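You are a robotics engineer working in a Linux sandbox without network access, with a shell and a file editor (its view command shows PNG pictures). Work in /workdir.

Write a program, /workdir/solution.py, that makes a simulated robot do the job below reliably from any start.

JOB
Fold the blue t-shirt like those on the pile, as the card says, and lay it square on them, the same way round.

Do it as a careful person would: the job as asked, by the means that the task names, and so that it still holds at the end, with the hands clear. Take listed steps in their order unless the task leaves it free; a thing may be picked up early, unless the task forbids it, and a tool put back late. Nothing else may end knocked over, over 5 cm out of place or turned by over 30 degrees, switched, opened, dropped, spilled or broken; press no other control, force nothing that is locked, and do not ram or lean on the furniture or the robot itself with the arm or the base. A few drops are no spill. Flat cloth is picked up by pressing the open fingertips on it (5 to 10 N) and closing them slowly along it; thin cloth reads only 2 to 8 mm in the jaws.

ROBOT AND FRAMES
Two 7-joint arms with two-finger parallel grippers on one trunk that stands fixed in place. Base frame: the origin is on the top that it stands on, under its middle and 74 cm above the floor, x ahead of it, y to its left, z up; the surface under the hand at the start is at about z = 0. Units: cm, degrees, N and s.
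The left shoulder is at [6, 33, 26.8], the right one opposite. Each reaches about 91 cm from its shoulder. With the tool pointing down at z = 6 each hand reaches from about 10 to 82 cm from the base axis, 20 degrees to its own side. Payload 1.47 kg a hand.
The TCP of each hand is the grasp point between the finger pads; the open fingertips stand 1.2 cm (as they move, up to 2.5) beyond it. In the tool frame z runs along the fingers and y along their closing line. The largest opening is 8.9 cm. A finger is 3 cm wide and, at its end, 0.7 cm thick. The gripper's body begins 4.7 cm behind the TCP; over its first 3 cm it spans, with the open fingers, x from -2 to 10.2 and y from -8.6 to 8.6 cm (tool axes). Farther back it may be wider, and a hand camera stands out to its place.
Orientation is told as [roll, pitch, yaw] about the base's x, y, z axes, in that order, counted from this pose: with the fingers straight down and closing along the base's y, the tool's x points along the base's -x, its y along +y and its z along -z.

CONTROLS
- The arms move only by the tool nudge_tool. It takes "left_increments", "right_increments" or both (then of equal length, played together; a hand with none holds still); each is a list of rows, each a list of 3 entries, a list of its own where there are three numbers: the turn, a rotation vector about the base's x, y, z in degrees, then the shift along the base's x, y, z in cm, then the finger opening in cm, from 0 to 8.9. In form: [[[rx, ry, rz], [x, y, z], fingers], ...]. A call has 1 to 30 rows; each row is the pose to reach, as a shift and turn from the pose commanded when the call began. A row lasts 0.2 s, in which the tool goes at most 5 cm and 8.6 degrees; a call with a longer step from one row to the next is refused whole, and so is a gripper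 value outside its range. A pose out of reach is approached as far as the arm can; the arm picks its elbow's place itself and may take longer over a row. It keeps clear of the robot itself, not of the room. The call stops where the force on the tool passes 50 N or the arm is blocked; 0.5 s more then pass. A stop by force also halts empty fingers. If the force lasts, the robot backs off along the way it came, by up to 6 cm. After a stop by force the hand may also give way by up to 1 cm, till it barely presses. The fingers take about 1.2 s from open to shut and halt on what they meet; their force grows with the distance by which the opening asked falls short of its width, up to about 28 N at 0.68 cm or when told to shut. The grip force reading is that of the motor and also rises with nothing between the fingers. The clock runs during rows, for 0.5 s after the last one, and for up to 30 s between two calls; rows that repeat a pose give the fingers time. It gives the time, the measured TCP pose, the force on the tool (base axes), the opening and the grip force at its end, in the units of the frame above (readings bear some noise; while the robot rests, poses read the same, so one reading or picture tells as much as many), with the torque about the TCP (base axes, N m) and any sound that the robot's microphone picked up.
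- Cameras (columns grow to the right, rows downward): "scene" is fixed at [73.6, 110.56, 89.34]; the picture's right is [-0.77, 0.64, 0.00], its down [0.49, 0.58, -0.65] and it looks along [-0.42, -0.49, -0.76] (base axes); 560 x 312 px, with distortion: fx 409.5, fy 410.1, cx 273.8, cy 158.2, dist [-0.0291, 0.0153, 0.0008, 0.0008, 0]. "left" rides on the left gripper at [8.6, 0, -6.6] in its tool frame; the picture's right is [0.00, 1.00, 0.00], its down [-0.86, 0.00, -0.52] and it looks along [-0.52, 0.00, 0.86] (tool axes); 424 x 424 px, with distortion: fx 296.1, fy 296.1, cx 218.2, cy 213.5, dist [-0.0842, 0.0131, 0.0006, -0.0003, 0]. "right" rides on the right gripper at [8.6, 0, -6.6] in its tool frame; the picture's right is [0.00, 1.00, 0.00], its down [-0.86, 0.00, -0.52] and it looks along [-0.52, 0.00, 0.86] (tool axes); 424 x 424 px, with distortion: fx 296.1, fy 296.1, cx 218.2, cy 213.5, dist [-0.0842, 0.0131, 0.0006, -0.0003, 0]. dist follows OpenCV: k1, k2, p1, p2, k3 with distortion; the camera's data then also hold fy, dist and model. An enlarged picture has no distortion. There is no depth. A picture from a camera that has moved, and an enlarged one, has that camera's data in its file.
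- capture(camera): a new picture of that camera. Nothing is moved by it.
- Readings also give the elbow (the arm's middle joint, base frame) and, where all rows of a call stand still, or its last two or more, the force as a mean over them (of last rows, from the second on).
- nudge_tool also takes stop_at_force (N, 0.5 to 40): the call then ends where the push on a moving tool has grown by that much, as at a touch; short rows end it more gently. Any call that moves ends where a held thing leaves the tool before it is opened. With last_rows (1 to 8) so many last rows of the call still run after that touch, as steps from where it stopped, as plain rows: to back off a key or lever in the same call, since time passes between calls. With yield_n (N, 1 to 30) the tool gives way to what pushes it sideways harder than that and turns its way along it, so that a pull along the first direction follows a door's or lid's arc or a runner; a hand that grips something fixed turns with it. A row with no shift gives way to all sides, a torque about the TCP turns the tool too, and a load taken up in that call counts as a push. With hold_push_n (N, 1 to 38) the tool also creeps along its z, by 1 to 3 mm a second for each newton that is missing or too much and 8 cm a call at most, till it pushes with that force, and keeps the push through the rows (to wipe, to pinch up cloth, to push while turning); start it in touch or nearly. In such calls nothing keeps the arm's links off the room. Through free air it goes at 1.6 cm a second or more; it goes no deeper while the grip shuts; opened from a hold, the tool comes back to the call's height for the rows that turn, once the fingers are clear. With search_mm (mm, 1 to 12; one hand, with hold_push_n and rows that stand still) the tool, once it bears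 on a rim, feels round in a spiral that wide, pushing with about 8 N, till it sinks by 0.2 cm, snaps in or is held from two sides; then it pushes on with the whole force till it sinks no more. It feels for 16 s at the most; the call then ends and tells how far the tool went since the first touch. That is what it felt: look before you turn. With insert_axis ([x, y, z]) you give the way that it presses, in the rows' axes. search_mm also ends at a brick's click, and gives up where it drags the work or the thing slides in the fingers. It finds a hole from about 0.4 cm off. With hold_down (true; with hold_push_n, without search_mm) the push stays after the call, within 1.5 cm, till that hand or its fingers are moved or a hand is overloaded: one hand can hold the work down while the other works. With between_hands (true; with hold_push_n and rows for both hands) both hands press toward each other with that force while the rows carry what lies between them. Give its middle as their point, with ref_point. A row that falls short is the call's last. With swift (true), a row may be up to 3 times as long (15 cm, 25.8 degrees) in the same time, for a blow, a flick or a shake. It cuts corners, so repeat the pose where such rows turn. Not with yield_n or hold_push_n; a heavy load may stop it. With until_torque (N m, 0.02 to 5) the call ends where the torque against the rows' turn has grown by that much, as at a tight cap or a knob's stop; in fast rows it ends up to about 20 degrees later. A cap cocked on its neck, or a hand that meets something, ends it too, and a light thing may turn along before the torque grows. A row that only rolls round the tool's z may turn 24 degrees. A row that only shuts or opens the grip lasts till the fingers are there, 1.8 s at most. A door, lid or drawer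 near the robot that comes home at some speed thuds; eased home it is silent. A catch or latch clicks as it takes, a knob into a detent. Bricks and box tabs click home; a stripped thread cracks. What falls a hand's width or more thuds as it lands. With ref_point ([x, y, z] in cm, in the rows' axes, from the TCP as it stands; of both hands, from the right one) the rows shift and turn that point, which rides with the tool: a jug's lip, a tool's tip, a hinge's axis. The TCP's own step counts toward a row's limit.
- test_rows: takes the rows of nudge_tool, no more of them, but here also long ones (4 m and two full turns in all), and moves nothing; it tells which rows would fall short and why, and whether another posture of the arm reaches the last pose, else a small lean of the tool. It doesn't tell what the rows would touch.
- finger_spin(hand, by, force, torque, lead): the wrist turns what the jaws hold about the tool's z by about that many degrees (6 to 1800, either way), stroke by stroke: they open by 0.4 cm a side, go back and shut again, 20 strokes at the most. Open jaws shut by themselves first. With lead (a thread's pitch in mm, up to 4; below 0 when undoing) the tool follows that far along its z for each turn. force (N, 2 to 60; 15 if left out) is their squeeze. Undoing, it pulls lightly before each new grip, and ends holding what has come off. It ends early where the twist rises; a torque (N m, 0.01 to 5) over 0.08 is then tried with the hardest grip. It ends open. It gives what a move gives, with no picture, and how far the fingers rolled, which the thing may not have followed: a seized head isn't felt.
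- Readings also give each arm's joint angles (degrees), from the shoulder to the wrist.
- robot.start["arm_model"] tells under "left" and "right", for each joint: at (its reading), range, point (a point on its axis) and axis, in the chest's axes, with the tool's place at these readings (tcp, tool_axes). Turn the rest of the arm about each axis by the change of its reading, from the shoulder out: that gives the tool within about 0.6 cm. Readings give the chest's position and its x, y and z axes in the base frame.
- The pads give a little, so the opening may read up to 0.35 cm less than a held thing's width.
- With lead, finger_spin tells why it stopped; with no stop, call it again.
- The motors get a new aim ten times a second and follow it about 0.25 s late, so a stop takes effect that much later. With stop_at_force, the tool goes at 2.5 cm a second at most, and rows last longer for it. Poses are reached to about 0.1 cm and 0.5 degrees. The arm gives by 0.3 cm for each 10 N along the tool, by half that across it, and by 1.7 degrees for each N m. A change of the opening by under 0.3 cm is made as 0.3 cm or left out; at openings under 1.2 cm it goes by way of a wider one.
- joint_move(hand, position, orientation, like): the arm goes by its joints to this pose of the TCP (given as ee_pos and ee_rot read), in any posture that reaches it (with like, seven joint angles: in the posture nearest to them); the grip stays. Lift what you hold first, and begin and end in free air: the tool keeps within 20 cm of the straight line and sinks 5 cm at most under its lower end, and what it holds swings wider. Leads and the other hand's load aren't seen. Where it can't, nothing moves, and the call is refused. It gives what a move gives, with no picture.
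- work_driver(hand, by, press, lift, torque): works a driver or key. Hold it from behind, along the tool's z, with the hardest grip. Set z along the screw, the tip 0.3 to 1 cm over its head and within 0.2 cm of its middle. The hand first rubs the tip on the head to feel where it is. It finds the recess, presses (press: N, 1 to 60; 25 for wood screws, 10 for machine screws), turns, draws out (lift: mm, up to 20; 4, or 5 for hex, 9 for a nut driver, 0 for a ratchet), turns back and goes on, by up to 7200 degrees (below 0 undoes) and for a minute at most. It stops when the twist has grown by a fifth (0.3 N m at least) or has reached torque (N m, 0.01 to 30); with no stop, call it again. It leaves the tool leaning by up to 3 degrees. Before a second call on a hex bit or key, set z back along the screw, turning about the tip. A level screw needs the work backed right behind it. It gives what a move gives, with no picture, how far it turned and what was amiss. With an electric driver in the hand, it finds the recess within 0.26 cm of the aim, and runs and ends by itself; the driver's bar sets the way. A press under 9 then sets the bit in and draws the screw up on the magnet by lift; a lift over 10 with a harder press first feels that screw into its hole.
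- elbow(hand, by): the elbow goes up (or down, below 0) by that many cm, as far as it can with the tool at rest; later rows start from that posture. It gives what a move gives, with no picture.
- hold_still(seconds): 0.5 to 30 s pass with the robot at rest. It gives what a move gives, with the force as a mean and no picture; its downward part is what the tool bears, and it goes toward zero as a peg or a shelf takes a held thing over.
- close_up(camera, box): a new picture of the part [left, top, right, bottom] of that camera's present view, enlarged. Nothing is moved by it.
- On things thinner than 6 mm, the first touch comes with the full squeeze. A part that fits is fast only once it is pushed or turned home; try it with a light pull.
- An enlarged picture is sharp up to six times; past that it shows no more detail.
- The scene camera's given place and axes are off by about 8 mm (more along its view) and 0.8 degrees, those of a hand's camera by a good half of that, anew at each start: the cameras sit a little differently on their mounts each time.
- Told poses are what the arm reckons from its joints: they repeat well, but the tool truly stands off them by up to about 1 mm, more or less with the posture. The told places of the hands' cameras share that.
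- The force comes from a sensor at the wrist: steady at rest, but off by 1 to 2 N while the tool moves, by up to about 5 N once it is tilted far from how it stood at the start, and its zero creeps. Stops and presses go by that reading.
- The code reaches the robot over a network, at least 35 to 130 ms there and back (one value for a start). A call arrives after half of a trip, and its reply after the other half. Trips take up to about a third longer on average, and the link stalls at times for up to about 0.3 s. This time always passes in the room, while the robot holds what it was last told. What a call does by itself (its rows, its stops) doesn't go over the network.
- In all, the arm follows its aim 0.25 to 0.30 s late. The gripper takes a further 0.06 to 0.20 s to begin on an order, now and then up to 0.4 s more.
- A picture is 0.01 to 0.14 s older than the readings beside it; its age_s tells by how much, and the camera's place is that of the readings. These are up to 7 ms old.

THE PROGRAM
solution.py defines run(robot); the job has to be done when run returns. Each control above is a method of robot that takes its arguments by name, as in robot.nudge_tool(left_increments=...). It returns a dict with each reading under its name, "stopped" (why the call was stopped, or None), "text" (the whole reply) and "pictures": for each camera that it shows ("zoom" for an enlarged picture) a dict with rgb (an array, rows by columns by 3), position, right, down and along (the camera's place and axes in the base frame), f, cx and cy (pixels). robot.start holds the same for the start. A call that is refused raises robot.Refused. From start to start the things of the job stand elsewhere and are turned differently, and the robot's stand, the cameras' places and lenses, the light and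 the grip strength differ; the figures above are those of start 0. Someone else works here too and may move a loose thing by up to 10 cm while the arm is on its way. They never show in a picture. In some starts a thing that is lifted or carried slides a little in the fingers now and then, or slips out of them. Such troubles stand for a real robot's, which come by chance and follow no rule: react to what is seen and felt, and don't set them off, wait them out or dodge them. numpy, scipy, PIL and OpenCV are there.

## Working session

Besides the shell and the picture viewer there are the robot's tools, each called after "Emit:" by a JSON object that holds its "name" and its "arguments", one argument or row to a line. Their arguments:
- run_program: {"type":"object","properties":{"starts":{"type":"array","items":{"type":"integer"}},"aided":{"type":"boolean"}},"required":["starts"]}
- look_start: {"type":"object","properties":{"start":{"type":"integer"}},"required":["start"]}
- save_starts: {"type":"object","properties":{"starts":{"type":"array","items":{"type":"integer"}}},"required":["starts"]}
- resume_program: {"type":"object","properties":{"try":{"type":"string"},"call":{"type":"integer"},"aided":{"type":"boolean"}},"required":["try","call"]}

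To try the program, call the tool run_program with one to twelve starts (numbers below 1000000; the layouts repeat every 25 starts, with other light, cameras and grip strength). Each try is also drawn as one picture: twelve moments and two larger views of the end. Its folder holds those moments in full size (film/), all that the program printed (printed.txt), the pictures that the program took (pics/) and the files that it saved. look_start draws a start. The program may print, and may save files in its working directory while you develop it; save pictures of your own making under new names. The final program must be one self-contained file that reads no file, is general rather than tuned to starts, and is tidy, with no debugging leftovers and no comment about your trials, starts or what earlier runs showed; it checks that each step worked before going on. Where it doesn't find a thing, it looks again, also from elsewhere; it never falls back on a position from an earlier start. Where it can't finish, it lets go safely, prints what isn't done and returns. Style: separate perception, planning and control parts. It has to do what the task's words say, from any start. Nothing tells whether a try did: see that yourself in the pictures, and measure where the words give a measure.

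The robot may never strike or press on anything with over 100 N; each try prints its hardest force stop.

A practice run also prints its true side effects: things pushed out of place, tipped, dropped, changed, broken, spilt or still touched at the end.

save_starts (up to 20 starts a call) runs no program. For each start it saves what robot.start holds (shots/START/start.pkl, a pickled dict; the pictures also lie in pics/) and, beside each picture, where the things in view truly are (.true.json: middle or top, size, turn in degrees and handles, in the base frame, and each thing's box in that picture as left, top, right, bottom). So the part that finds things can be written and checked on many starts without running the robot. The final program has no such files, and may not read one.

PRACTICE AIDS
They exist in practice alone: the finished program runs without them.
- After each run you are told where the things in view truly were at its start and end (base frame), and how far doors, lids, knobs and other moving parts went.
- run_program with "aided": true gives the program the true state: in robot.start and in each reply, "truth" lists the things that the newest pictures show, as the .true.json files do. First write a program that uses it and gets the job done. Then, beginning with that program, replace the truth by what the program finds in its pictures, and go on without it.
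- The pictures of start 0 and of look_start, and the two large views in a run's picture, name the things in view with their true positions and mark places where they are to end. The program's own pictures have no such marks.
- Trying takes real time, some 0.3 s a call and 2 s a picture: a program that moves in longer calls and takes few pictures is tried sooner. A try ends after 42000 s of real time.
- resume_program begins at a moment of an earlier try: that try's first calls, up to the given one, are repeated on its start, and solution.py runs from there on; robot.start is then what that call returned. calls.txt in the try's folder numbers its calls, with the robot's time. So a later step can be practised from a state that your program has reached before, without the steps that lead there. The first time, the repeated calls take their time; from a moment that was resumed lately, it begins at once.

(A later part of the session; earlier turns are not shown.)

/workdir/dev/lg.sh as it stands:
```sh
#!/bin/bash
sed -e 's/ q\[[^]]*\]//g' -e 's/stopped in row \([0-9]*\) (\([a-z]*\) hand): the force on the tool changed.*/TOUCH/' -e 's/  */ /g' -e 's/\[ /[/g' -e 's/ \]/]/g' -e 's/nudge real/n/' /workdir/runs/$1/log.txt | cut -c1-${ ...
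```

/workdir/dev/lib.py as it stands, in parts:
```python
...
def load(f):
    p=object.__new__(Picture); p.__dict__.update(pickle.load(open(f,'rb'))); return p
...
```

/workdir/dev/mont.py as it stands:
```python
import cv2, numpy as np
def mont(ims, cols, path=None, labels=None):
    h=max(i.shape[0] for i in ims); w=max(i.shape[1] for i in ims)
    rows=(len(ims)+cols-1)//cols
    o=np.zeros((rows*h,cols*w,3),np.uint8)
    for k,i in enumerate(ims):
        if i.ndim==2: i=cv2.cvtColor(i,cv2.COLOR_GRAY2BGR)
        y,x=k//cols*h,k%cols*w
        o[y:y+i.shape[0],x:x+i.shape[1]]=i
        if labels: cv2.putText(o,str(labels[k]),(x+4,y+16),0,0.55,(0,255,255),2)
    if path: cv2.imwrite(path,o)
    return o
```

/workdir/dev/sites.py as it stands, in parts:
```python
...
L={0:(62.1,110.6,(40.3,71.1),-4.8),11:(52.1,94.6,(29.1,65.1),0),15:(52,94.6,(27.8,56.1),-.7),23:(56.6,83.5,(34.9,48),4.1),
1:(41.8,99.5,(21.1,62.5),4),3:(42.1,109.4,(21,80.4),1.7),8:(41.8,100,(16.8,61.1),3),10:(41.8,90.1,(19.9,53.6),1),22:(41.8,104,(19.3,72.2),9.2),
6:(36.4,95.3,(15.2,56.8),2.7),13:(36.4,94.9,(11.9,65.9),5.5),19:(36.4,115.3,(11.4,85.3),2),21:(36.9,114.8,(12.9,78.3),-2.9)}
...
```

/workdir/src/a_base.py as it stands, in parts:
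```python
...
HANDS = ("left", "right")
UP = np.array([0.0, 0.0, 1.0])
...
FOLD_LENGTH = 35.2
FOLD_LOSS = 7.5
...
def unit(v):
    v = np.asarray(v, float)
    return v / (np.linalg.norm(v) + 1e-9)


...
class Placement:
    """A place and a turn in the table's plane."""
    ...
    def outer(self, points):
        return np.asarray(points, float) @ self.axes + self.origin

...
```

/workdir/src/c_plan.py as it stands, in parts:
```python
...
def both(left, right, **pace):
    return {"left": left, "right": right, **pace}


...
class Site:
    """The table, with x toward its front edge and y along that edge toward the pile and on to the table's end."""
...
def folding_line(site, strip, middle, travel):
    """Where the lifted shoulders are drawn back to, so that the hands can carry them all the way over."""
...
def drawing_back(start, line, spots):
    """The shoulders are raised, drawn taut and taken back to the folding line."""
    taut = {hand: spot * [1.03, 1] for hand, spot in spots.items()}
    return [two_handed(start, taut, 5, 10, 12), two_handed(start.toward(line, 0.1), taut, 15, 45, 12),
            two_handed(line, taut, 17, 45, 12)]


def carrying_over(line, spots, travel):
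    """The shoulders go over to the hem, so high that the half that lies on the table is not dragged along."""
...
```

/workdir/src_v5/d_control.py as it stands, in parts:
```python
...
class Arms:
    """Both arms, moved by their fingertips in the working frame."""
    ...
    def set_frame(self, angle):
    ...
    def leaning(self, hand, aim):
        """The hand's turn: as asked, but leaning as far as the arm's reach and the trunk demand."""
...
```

```bash
cd /workdir/dev; cat > leans.py <<'EOF'
from lib import *
import types
from sites import L
def setup(k):
    e,end,p,a=L[k]; r=types.SimpleNamespace(start=pickle.load(open(f'/workdir/shots/{k}/start.pkl','rb')))
    A=Arms(r); A.set_frame(0 if k in(0,11,15,23) else -45)
    return A,Site(e,end,Placement(p,a),A.shoulders)
def lean(A,h,aim):
    t=A.leaning(h,aim); b=t.apply(UP); ang=np.degrees(np.arccos(b[2])); return unit(b[:2])*ang, aim.tip+27.2*b, t
def show(A,st):
    out=[]; W=[]
    for h in HANDS:
        l,w,t=lean(A,h,st[h]); out+=[h[0],st[h].tip,'lean',l.round(0),'w',w.round(0)]; W.append((st[h].tip,t))
    P=[np.array([tip+t.apply(p) for p in ([0,0,9],[-9,0,10],[0,0,18],[0,0,27])]) for tip,t in W]
    print(*out,'gap',np.linalg.norm(P[0][:,None]-P[1],axis=-1).min().round(1),'wrists',np.linalg.norm(P[0][3]-P[1][3]).round(1))
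if __name__=='__main__':
  for k in map(int,sys.argv[1:]):
    A,s=setup(k); strip=Placement(s.bed.origin+[1,0],0); strip.hem=strip.outer([0,59.5])
    spots=both(np.array([-12.3,0]),np.array([12.6,0])); start=Placement(strip.outer([0,4.5]),0); travel=2*(FOLD_LENGTH-4.5)-FOLD_LOSS
    line=folding_line(s,strip,start.origin,travel); print('layout',k,'line',line.origin,round(line.angle,1))
    for st in drawing_back(start,line,spots)+carrying_over(line,spots,travel):
        if 'left' in st: show(A,st)
EOF
python leans.py 23 11 0 13 1
```

```text
layout 23 line [ 31.6 -25. ] 0.0
l [ 18.9 -10.    5. ] lean [ 0. 10.] w [19. -5. 32.] r [ 44.6 -10.    5. ] lean [ 0. 10.] w [45. -5. 32.] gap 16.7 wrists 25.6
l [ 18.9 -11.5  15. ] lean [ 0. 45.] w [19.  8. 34.] r [ 44.6 -11.5  15. ] lean [ 0. 45.] w [45.  8. 34.] gap 16.7 wrists 25.6
l [ 18.9 -25.   17. ] lean [ 0. 45.] w [19. -6. 36.] r [ 44.6 -25.   17. ] lean [ 0. 45.] w [45. -6. 36.] gap 16.7 wrists 25.6
l [ 19.3 -13.   17. ] lean [ 0. 65.] w [19. 12. 28.] r [ 44.2 -13.   17. ] lean [ 0. 65.] w [44. 12. 28.] gap 15.9 wrists 24.9
l [19.3  2.9 17.5] lean [ 2. 30.] w [20. 16. 41.] r [44.2  2.9 17.5] lean [ 0. 35.] w [44. 19. 40.] gap 15.6 wrists 24.1
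l [19.3 20.4 18.5] lean [14. 12.] w [26. 26. 44.] r [44.2 20.4 18.5] lean [-10.  10.] w [39. 25. 45.] gap 12.3 wrists 13.7
l [19.3 26.4 10. ] lean [20. 15.] w [28. 33. 35.] r [44.2 26.4 10. ] lean [-13.   4.] w [38. 28. 36.] gap 11.0 wrists 11.0
l [19.3 28.9  2. ] lean [24. 18.] w [30. 37. 26.] r [44.2 28.9  2. ] lean [-14.   1.] w [37. 29. 28.] gap 10.8 wrists 10.8
layout 11 line [ 29.1 -22.9] 0.0
l [16.4 -7.9  5. ] lean [ 0. 10.] w [16. -3. 32.] r [42.1 -7.9  5. ] lean [ 0. 10.] w [42. -3. 32.] gap 16.7 wrists 25.6
l [16.4 -9.4 15. ] lean [ 0. 45.] w [16. 10. 34.] r [42.1 -9.4 15. ] lean [ 0. 45.] w [42. 10. 34.] gap 16.7 wrists 25.6
l [ 16.4 -22.9  17. ] lean [ 0. 45.] w [16. -4. 36.] r [ 42.1 -22.9  17. ] lean [ 0. 45.] w [42. -4. 36.] gap 16.7 wrists 25.6
l [ 16.8 -10.9  17. ] lean [ 0. 65.] w [17. 14. 28.] r [ 41.7 -10.9  17. ] lean [ 0. 65.] w [42. 14. 28.] gap 15.9 wrists 24.9
l [16.8  5.  17.5] lean [ 4. 25.] w [18. 16. 42.] r [41.7  5.  17.5] lean [ 0. 35.] w [42. 21. 40.] gap 15.4 wrists 23.8
l [16.8 22.5 18.5] lean [19.  7.] w [25. 26. 44.] r [41.7 22.5 18.5] lean [-10.   8.] w [37. 26. 45.] gap 11.5 wrists 11.5
l [16.8 28.5 10. ] lean [25. 15.] w [28. 35. 34.] r [41.7 28.5 10. ] lean [-13.   2.] w [36. 30. 36.] gap 9.9 wrists 9.9
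l [16.8 31.   2. ] lean [28. 21.] w [29. 40. 24.] r [41.7 31.   2. ] lean [-14.  -1.] w [35. 31. 28.] gap 11.9 wrists 11.9
layout 0 line [ 37.1 -28.5] 0.0
l [24.4 -8.5  5. ] lean [ 0. 10.] w [24. -4. 32.] r [50.1 -8.5  5. ] lean [ 0. 10.] w [50. -4. 32.] gap 16.7 wrists 25.6
l [ 24.4 -10.5  15. ] lean [ 0. 45.] w [24.  9. 34.] r [ 50.1 -10.5  15. ] lean [ 0. 45.] w [50.  9. 34.] gap 16.7 wrists 25.6
l [ 24.4 -28.5  17. ] lean [ 0. 45.] w [24. -9. 36.] r [ 50.1 -28.5  17. ] lean [ 0. 45.] w [50. -9. 36.] gap 16.7 wrists 25.6
l [ 24.8 -16.5  17. ] lean [ 0. 65.] w [25.  8. 28.] r [ 49.7 -16.5  17. ] lean [ 0. 65.] w [50.  8. 28.] gap 15.9 wrists 24.9
l [24.8 -0.6 17.5] lean [ 0. 35.] w [25. 15. 40.] r [49.7 -0.6 17.5] lean [ 0. 35.] w [50. 15. 40.] gap 15.9 wrists 24.9
l [24.8 16.9 18.5] lean [ 3. 22.] w [26. 27. 44.] r [49.7 16.9 18.5] lean [-12.  11.] w [44. 22. 45.] gap 13.8 wrists 18.9
l [24.8 22.9 10. ] lean [10. 20.] w [29. 32. 35.] r [49.7 22.9 10. ] lean [-15.   6.] w [43. 26. 36.] gap 12.4 wrists 15.1
l [24.8 25.4  2. ] lean [14. 19.] w [31. 34. 27.] r [49.7 25.4  2. ] lean [-16.   3.] w [42. 27. 28.] gap 11.8 wrists 13.5
layout 13 line [11.4  5.9] 0.0
l [-1.3 11.9  5. ] lean [7. 3.] w [ 2. 14. 32.] r [24.4 11.9  5. ] lean [ 0. 10.] w [24. 17. 32.] gap 15.5 wrists 22.4
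l [-1.3 11.3 15. ] lean [12. 32.] w [ 4. 26. 37.] r [24.4 11.3 15. ] lean [ 0. 45.] w [24. 31. 34.] gap 15.0 wrists 21.2
l [-1.3  5.9 17. ] lean [ 7. 34.] w [ 2. 21. 39.] r [24.4  5.9 17. ] lean [ 0. 45.] w [24. 25. 36.] gap 15.6 wrists 23.0
l [-0.9 17.9 17. ] lean [16. 52.] w [ 6. 39. 33.] r [24.  17.9 17. ] lean [ 0. 65.] w [24. 43. 28.] gap 14.6 wrists 19.3
l [-0.9 33.8 17.5] lean [ 0. 35.] w [-1. 49. 40.] r [24.  33.8 17.5] lean [ 0. 30.] w [24. 47. 41.] gap 16.0 wrists 25.2
l [-0.9 51.3 18.5] lean [ 0. 25.] w [-1. 63. 43.] r [24.  51.3 18.5] lean [ 2. -6.] w [25. 48. 46.] gap 17.0 wrists 29.5
l [-0.9 57.3 10. ] lean [ 0. 25.] w [-1. 69. 35.] r [24.  57.3 10. ] lean [  2. -15.] w [25. 50. 36.] gap 17.5 wrists 31.8
l [-0.9 59.8  2. ] lean [ 0. 25.] w [-1. 71. 27.] r [24.  59.8  2. ] lean [  2. -20.] w [25. 50. 27.] gap 17.8 wrists 33.2
layout 1 line [19.8  0. ] 2.6
l [ 4.1 11.   5. ] lean [ 0. 10.] w [ 4. 16. 32.] r [29.8 11.   5. ] lean [ 0. 10.] w [30. 16. 32.] gap 16.7 wrists 25.6
l [ 4.4  9.8 15. ] lean [-0. 45.] w [ 4. 29. 34.] r [30.1 10.  15. ] lean [-0. 45.] w [30. 29. 34.] gap 16.7 wrists 25.6
l [ 7.1 -0.6 17. ] lean [-2. 45.] w [ 6. 19. 36.] r [32.8  0.6 17. ] lean [-2. 45.] w [32. 20. 36.] gap 16.7 wrists 25.6
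l [ 7.  11.4 17. ] lean [-3. 65.] w [ 6. 36. 28.] r [31.8 12.6 17. ] lean [-3. 65.] w [31. 37. 28.] gap 15.9 wrists 24.9
l [ 6.2 27.3 17.5] lean [-2. 35.] w [ 6. 43. 40.] r [31.1 28.4 17.5] lean [-2. 35.] w [30. 44. 40.] gap 15.9 wrists 24.9
l [ 5.5 44.8 18.5] lean [-1. 25.] w [ 5. 56. 43.] r [30.3 45.9 18.5] lean [-2.  4.] w [29. 48. 46.] gap 16.0 wrists 26.0
l [ 5.2 50.8 10. ] lean [-1. 25.] w [ 5. 62. 35.] r [30.1 51.9 10. ] lean [-2. -4.] w [29. 50. 37.] gap 16.3 wrists 27.4
l [ 5.1 53.3  2. ] lean [-1. 25.] w [ 5. 65. 27.] r [29.9 54.4  2. ] lean [-2. -7.] w [29. 51. 29.] gap 16.4 wrists 28.1
```

```bash
cd /workdir; python - <<'EOF'
import json,glob
for k in (0,11,15,23,1,13):
    seen={}
    for f in glob.glob(f'shots/{k}/pics/*.true.json'):
        d=json.load(open(f)); d=d if isinstance(d,list) else d.get('things',d)
        for t in d: seen[t['name']+str(round(t['centre'][2]))]=t['centre']
    print(k,seen)
EOF
cd dev; python - <<'EOF'
import cv2
from mont import mont
mont([cv2.imread(f'/workdir/shots/{k}/pics/000_scene.png') for k in (0,11,15,23)],2,'/workdir/v/a.png',['0','11','15','23'])
EOF
```

```text
0 {'blue t-shirt4': [33.4, 38.8, 4.3], 'folded blue t-shirt3': [39.8, 71.0, 2.9], 'folded blue t-shirt1': [38.2, 72.4, 0.9]}
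11 {'blue t-shirt4': [31.3, 28.4, 4.3], 'folded blue t-shirt3': [28.7, 64.9, 2.9], 'folded blue t-shirt1': [27.0, 65.7, 0.9]}
15 {'blue t-shirt4': [31.5, 22.6, 4.3], 'folded blue t-shirt3': [27.6, 55.9, 2.9], 'folded blue t-shirt1': [25.9, 56.8, 0.9]}
23 {'blue t-shirt4': [34.0, 16.5, 4.3], 'folded blue t-shirt3': [34.7, 48.0, 2.9], 'folded blue t-shirt1': [33.0, 48.3, 0.9]}
1 {'blue t-shirt4': [35.7, 6.8, 4.3], 'folded blue t-shirt3': [58.9, 29.1, 2.9], 'folded blue t-shirt1': [57.9, 30.5, 0.9], 'folding card11': [33.6, 55.8, 10.7]}
13 {'blue t-shirt4': [23.1, 12.2, 4.3], 'folding card11': [32.1, 62.2, 10.7], 'folded blue t-shirt3': [55.2, 37.7, 2.9], 'folded blue t-shirt1': [54.0, 38.9, 0.9]}
```

View /workdir/v/a.png

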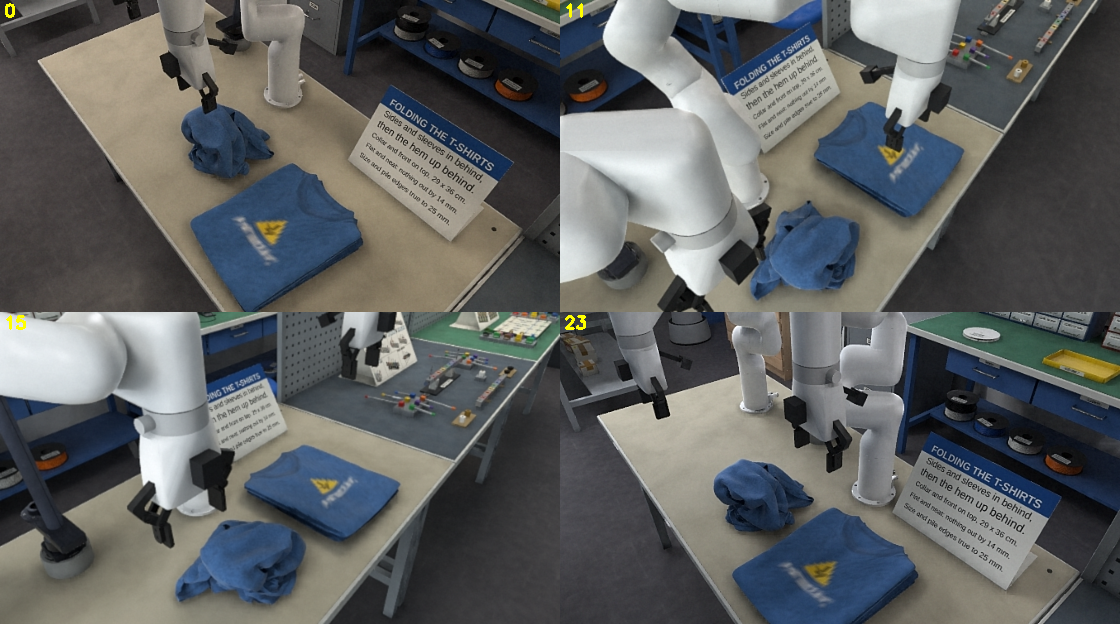

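```bash
cd /workdir; for r in 028_start21 028_start10 029_start26 029_start56 029_start48 029_start40; do echo == $r; dev/lg.sh $r 170 | sed -n '/= open_out/,/>> fold_across/p' | grep -v 'TOUCH\|joint\|o8.8\|o3.[45]\|width\|find_collar\|= fold\|>> fold'; done
```

```text
== 028_start21
 = open_out <[10.6 7.4] 1.3 >
 frame <[10.6 7.4] 1.3 > miss 0.4 len 67.0 corner [23.4 66.7]
 inner [13.8 13.2 12.8 12.5 12. 11.8 11.8 11.8 12. 12.2]
 outer [22.9 27. 27.2 27. 25. 25.2 25.2 25.2 24.8 24.5]
>> pinch (l:Aim([31. 72.7 0.] y91) r:Aim([32.8 19.9 0.] y91))
#82 n 105 t=238.2 | l [31.1 72.8 0.4] F[-0.6 0.1 3.4] o0.59 | r [32.8 20. 0.2] F[0.2 -0.2 4.3] o0.4 
#83 n 55 t=242.1 | l [21.8 72.4 1.8] F[-0.6 1. 0.3] o0.59 | r [20.7 19.5 2.1] F[-0.1 0.4 -0.1] o0.4 
#84 n 15 t=243.9 | l [19.9 72.4 14.2] F[-0.2 0.1 0.2] o2.52 | r [18.7 19.5 14.1] F[-0.1 -0.3 -0.1] o2.48 
#87 pic left TRUTH [5.2 75.2 0.5] [21.8 74.4 2.2] [32.9 20. 0.4] [18.3 20.5 1.] [11.7 9. 0.2] open 0.59 top 3.4 
 frame <[11.7 7.9] -0.1 > miss 0.4 len 66.75 corner 
 inner [13.8 13.5 13.2 13. 12.8 13. 13.2 13.5 13.8 14.1]
 outer [14.2 19.8 21.4 18.6 15. 15.5 15.2 15.2 14.8 14.]
>> pinch (r:Aim([32.8 23.2 0.] y90))
#90 n 73 t=261.6 | r [32.8 23.3 0.3] F[-1.1 -0.3 4.6] o0.36 
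#91 n 45 t=265.4 | r [8.3 23.2 2.8] F[-0.1 0.1 -0.3] o0.29 
#92 n 21 t=268.1 | r [5.1 23.2 14.9] F[-0.4 -0.2 -0.2] o2.48 
#95 pic left TRUTH [5.2 75.2 0.5] [18. 73.8 1.7] [7.7 21.8 2.4] [18.2 20.6 0.8] [11.7 9. 0.2] open 0.53 top 3.8 
 frame <[11.7 7.9] 0.3 > miss 0.4 len 66.625 corner 
 inner [13.8 13.5 13.2 13. 12.8 12.8 12.8 13. 13.2 13.5]
 outer [14.5 14.5 14.2 13.8 13.5 13.8 14. 14. 13.8 13.5]
== 028_start10
 = open_out <[18. 3.4] -1.0 >
 frame <[18. 3.4] -1.0 > miss 0.7 len 67.0 corner [23.6 67.3]
 inner [14.5 14.5 14.2 14. 14.5 14.5 14.5 14.5 14.5 15.2]
 outer [21.1 24. 24. 24. 23.8 24. 23.8 23.8 23.8 23.5]
>> pinch (l:Aim([39. 68.5 0.] y89) r:Aim([39. 15. 0.] y89))
#85 n 87 t=233.2 | l [38.9 68.6 0.3] F[-0.1 -0.4 2.5] o0.33 | r [39. 15.1 0.2] F[0.7 0.4 4.7] o0.3 
#86 n 46 t=236.3 | l [27.8 68.6 2.1] F[-0.4 -0.1 0.2] o0.33 | r [29. 15.1 2.] F[0.1 0.1 -0.6] o0.3 
#87 n 22 t=238.1 | l [25.8 68.6 14.1] F[0.3 0. -0.9] o2.52 | r [27. 15.2 14.2] F[0.3 0.1 -0.6] o2.48 
#89 pic left TRUTH [12.5 72.2 1.9] [30. 71.6 1.5] [42.5 18.2 0.7] [25.3 18. 0.8] [19.4 5.2 0.2] open 0.59 top 4.0 
 frame <[18.9 4.] 0.4 > miss 0.4 len 66.375 corner 
 inner [14. 13.8 13.4 13.2 13.5 13.2 13. 13. 13. 13.5]
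 outer [15.8 20.2 23.9 20.6 15.4 15.2 14.5 14. 13.5 13.]
>> pinch (r:Aim([39. 21.2 0.] y90))
#92 n 75 t=253.1 | r [39.1 21.3 0.2] F[0.2 0.1 3.7] o0.3 
#93 n 44 t=257.1 | r [15.3 21. 2.8] F[0.1 0.6 -0.5] o0.22 
#94 n 17 t=258.8 | r [12.3 20.9 15.] F[0.2 0.2 -0.1] o2.44 
#97 pic left TRUTH [12.6 72.1 1.9] [23.4 70.8 3.] [16.5 21.3 1.8] [25.3 17.9 0.8] [19.4 5.2 0.2] open 0.53 top 3.8 
 frame <[19.2 3.9] 0.5 > miss 0.3 len 66.5 corner 
 inner [14.2 14. 13.5 13.5 13.5 13.5 13.2 13.2 13. 13.2]
 outer [13. 13.2 13.2 13. 13.5 13.2 13.5 13.5 13.5 13.2]
== 029_start26
 = open_out <[15.8 7.] -0.2 >
 frame <[15.8 7.] -0.2 > miss 0.8 len 67.5 corner [23.8 67.9]
 inner [14.5 14.5 14. 13.8 13.8 13.8 13.8 13.8 14. 14.]
 outer [22.6 26.8 26.8 26.5 24.8 24.8 25. 24.8 24.8 24.5]
>> pinch (l:Aim([38.5 73. 0.] y90) r:Aim([38.4 18.9 0.] y90))
#90 n 86 t=261.1 | l [38.5 73.1 0.3] F[0.1 -0.2 0.9] o0.0 | r [38.4 19. 0.3] F[-0.1 0.4 4.3] o0.3 
#94 n 29 t=267.7 | l [37.8 72.3 0.3] F[0.8 -0.3 3.8] o0.19 
#95 n 42 t=270.9 | l [26.9 73. 2.1] F[0.1 -1.3 0.3] o0.19 | r [26.1 19. 2.2] F[0. 0. 0.1] o0.3 
#96 n 27 t=272.6 | l [24.9 73. 14.1] F[0.3 -0.1 -0.6] o2.51 | r [24.1 18.9 14.2] F[0. 0. 0.] o2.51 
#98 pic left TRUTH [10.8 74.9 1.7] [29.7 75.4 1.2] [38. 20.1 1.] [22.4 21. 1.1] [16.5 8.9 0.2] open 0.6 top 4.4 
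 frame <[16.5 7.6] -2.7 > miss 0.4 len 67.0 corner 
 inner [14.2 14.4 14.2 14.2 14.5 14.8 14.9 15.2 15.2 15.5]
 outer [14.5 17.5 21.2 17.9 14.8 15. 15.5 15.5 15.2 15.5]
>> pinch (r:Aim([37.9 22.9 0.] y87))
#101 n 87 t=287.6 | r [38. 22.9 0.2] F[-0.4 0.4 4.1] o0.34 
#102 n 63 t=291.4 | r [13.3 24. 2.8] F[0.2 0.2 0.1] o0.34 
#103 n 19 t=293.5 | r [8.8 24.2 15.] F[0.1 -0.1 -0.2] o2.47 
#106 pic left TRUTH [10.8 74.9 1.7] [29.9 75. 1.2] [11.3 22.1 2.4] [22.4 21. 1.] [16.5 8.9 0.2] open 0.57 top 2.7 
 frame <[16.4 7.7] -2.6 > miss 0.5 len 67.0 corner 
 inner [14. 14.2 14. 14. 14.2 14.6 14.8 14.8 15. 15.2]
 outer [14. 14. 13.8 13.8 14. 14.5 14.5 14.6 14.9 15.]
== 029_start56
 = open_out <[10.2 7.6] -0.1 >
 frame <[10.2 7.6] -0.1 > miss 0.8 len 67.375 corner [23.7 67.5]
 inner [14. 14. 13.5 13.2 13.5 13.5 13.2 13.5 13.5 13.8]
 outer [23. 27.5 27. 27. 25.2 25.2 25. 24.8 24.5 24.2]
>> pinch (l:Aim([32.5 73.3 0.] y90) r:Aim([32.7 19.6 0.] y90))
#85 n 64 t=238.9 | l [32.6 73.4 0.3] F[-0.1 0.6 2.6] o0.28 | r [32.7 19.7 0.2] F[-0.3 0.4 4.5] o0.28 
#86 n 31 t=241.9 | l [21.8 73.4 2.1] F[-0.3 0. 0.1] o0.28 | r [20.8 19.5 2.] F[0.2 0.4 0.6] o0.28 
#87 n 14 t=243.7 | l [19.7 73.2 14.1] F[-0.3 -0.1 -0.4] o2.48 | r [19. 19.7 14.2] F[0.1 0.1 0.6] o2.48 
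#89 pic left TRUTH [5.1 75.5 0.8] [21.6 75.1 0.9] [33.3 19.6 0.6] [17.3 21.6 1.] [11.1 9.3 0.2] open 0.63 top 4.0 
 frame <[11.1 8.3] -2.0 > miss 0.5 len 66.75 corner 
 inner [14. 14.1 14. 14.2 14.5 14.8 15. 15.2 15.2 15.8]
 outer [15.6 20. 22.2 19.5 17.8 17.5 17. 17. 16.2 15.8]
>> pinch (r:Aim([33.2 23.7 0.] y88))
#92 n 58 t=260.0 | r [33.1 23.8 0.2] F[0.1 0.4 4.8] o0.36 
#93 n 33 t=263.8 | r [7.7 24.6 2.9] F[-0.1 0.3 0.5] o0.36 
#94 n 12 t=266.6 | r [3.2 24.8 14.8] F[0.1 0.2 0.5] o2.48 
#97 pic left TRUTH [5.3 75.4 0.8] [21.4 74.6 1.1] [6.6 21.8 2.5] [17.2 21.7 0.8] [11.1 9.2 0.2] open 0.55 top 3.8 
 frame <[10.8 8.3] -1.5 > miss 0.5 len 66.5 corner 
 inner [13.5 13.8 13.5 13.8 14. 14. 14.2 14.5 14.5 14.8]
 outer [14. 14.2 14. 13.8 13.5 14. 13.8 14. 14.5 14.8]
== 029_start48
 = open_out <[31.1 -14.2] 0.1 >
 frame <[31.1 -14.2] 0.1 > miss 0.6 len 67.5 corner [23.7 67.4]
 inner [15. 14.8 14. 13.8 14. 14. 14. 14. 14. 14.5]
 outer [22.1 26.5 26.8 26.5 24.8 24.8 24.5 24.5 24.2 24.]
>> pinch (l:Aim([53.2 51.5 0.] y90) r:Aim([53.6 -2.1 0.] y90))
#90 n 102 t=269.5 | l [53.4 51.4 0.2] F[-0.2 0.2 2.5] o0.38 | r [53.7 -2.1 0.3] F[0.4 0.2 3.5] o0.38 
#91 n 46 t=272.6 | l [41. 51.5 2.1] F[-0.1 0. -0.1] o0.38 | r [40.9 -2.2 2.] F[0.6 0.3 0.6] o0.38 
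#92 n 24 t=275.3 | l [39. 51.5 14.2] F[-0.1 0.5 -0.2] o2.5 | r [39.1 -2.2 14.2] F[-0.1 -0.3 0.] o2.5 
#93 n 2 t=278.4 | l [36.3 25.1 56.] F[-0. -0.2 -0.3] o8.9 | r [36.9 -29.1 35.] F[0.1 -0. 0.4] o8.9 
#94 pic left TRUTH [25.3 53.9 1.8] [40.7 55.1 1.8] [52.2 0.4 0.8] [37.7 -0.3 1.] [32.6 -12.4 0.2] open 0.59 top 3.0 
 frame <[32.4 -13.9] 0.3 > miss 0.4 len 67.25 corner 
 inner [14.8 14.5 14. 13.8 14. 14. 14. 14. 14. 14.5]
 outer [14. 17.9 20.9 17.9 14.8 14.8 14.8 15. 14.8 14.5]
>> pinch (r:Aim([52.7 2.7 0.] y90))
#97 n 42 t=287.3 | r [52.7 2.9 0.2] F[-0.2 0.1 3.6] o0.38 
#98 n 78 t=292.0 | r [28.2 2.5 2.7] F[0.5 0.5 0.8] o0.38 
#99 n 18 t=294.1 | r [23.8 2.6 15.] F[0.2 -0.1 0.7] o2.53 
#100 n 2 t=296.9 | l [36.2 25.1 56.] F[0.2 0.1 -0.3] o8.9 | r [37. -29.1 35.] F[0.1 -0.5 0.] o8.9 
#101 pic left TRUTH [25.3 53.9 1.8] [37.6 54.6 1.7] [26.3 1.5 2.1] [37.6 -0.3 1.] [32.5 -12.4 0.2] open 0.56 top 3.1 
 frame <[32.4 -13.9] 0.3 > miss 0.4 len 67.25 corner 
 inner [14.8 14.5 14. 13.8 14. 14. 14. 13.8 14. 14.2]
 outer [13.5 13.8 13.8 13.5 13.5 13.8 14. 14.5 14.5 14.2]
== 029_start40
 = open_out <[27.7 -11.5] 0.8 >
 frame <[27.7 -11.5] 0.8 > miss 0.8 len 66.5 corner [23.8 67.8]
 inner [14. 13.5 13. 13. 13. 13. 13. 13. 12.8 13.]
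 outer [23. 24.5 24.5 24.8 25. 25.2 25.2 25.2 25.5 25.]
>> pinch (l:Aim([48.9 54.8 0.] y91) r:Aim([48.9 0.8 0.] y91))
#89 n 106 t=266.4 | l [49.2 55. 0.3] F[0.1 -0. 4.] o0.43 | r [48.9 0.8 0.2] F[-0.2 0.7 3.7] o0.37 
#90 n 50 t=269.5 | l [39.8 54.5 2.] F[0.5 -0.1 0.] o0.43 | r [39.8 0.6 2.] F[0.3 0.5 0.4] o0.37 
#91 n 23 t=272.1 | l [37.8 54.7 14.2] F[0. 0.1 -0.1] o2.51 | r [37.9 0.6 14.2] F[0. 0. 0.2] o2.45 
#93 pic left TRUTH [22.9 55.4 1.8] [41. 56.2 1.2] [53.4 1.6 0.6] [34.8 1.3 1.2] [28.7 -10.3 0.2] open 0.6 top 2.9 
 frame <[28.8 -11.1] -0.4 > miss 0.6 len 66.0 corner 
 inner [13.8 13.5 13.2 13.2 13.5 13.5 14. 14. 14. 14.2]
 outer [14. 22. 24. 21.6 15.2 15.2 15. 14.8 14.5 14.2]
>> pinch (r:Aim([48.9 5.4 0.] y90))
#96 n 97 t=287.9 | r [49.1 5.4 0.2] F[-0.3 -0.2 3.7] o0.4 
#97 n 53 t=291.8 | r [24.8 5.6 2.8] F[0.2 -0. 0.4] o0.4 
#98 n 13 t=294.0 | r [20.3 5.6 15.] F[-0.2 0. 0.] o2.48 
#100 pic left TRUTH [23.3 55. 1.8] [35.8 54.8 2.] [26.4 1. 2.9] [34.8 1.5 1.2] [28.7 -10.3 0.2] open 0.51 top 3.8 
 frame <[28.8 -11.1] -0.4 > miss 0.8 len 65.375 corner 
 inner [13.8 13.5 13.2 13.2 13.5 13.9 14. 14. 14. 14.]
 outer [11.2 11.5 11.5 11.4 11.8 12. 12.5 13.5 14. 14.2]
```

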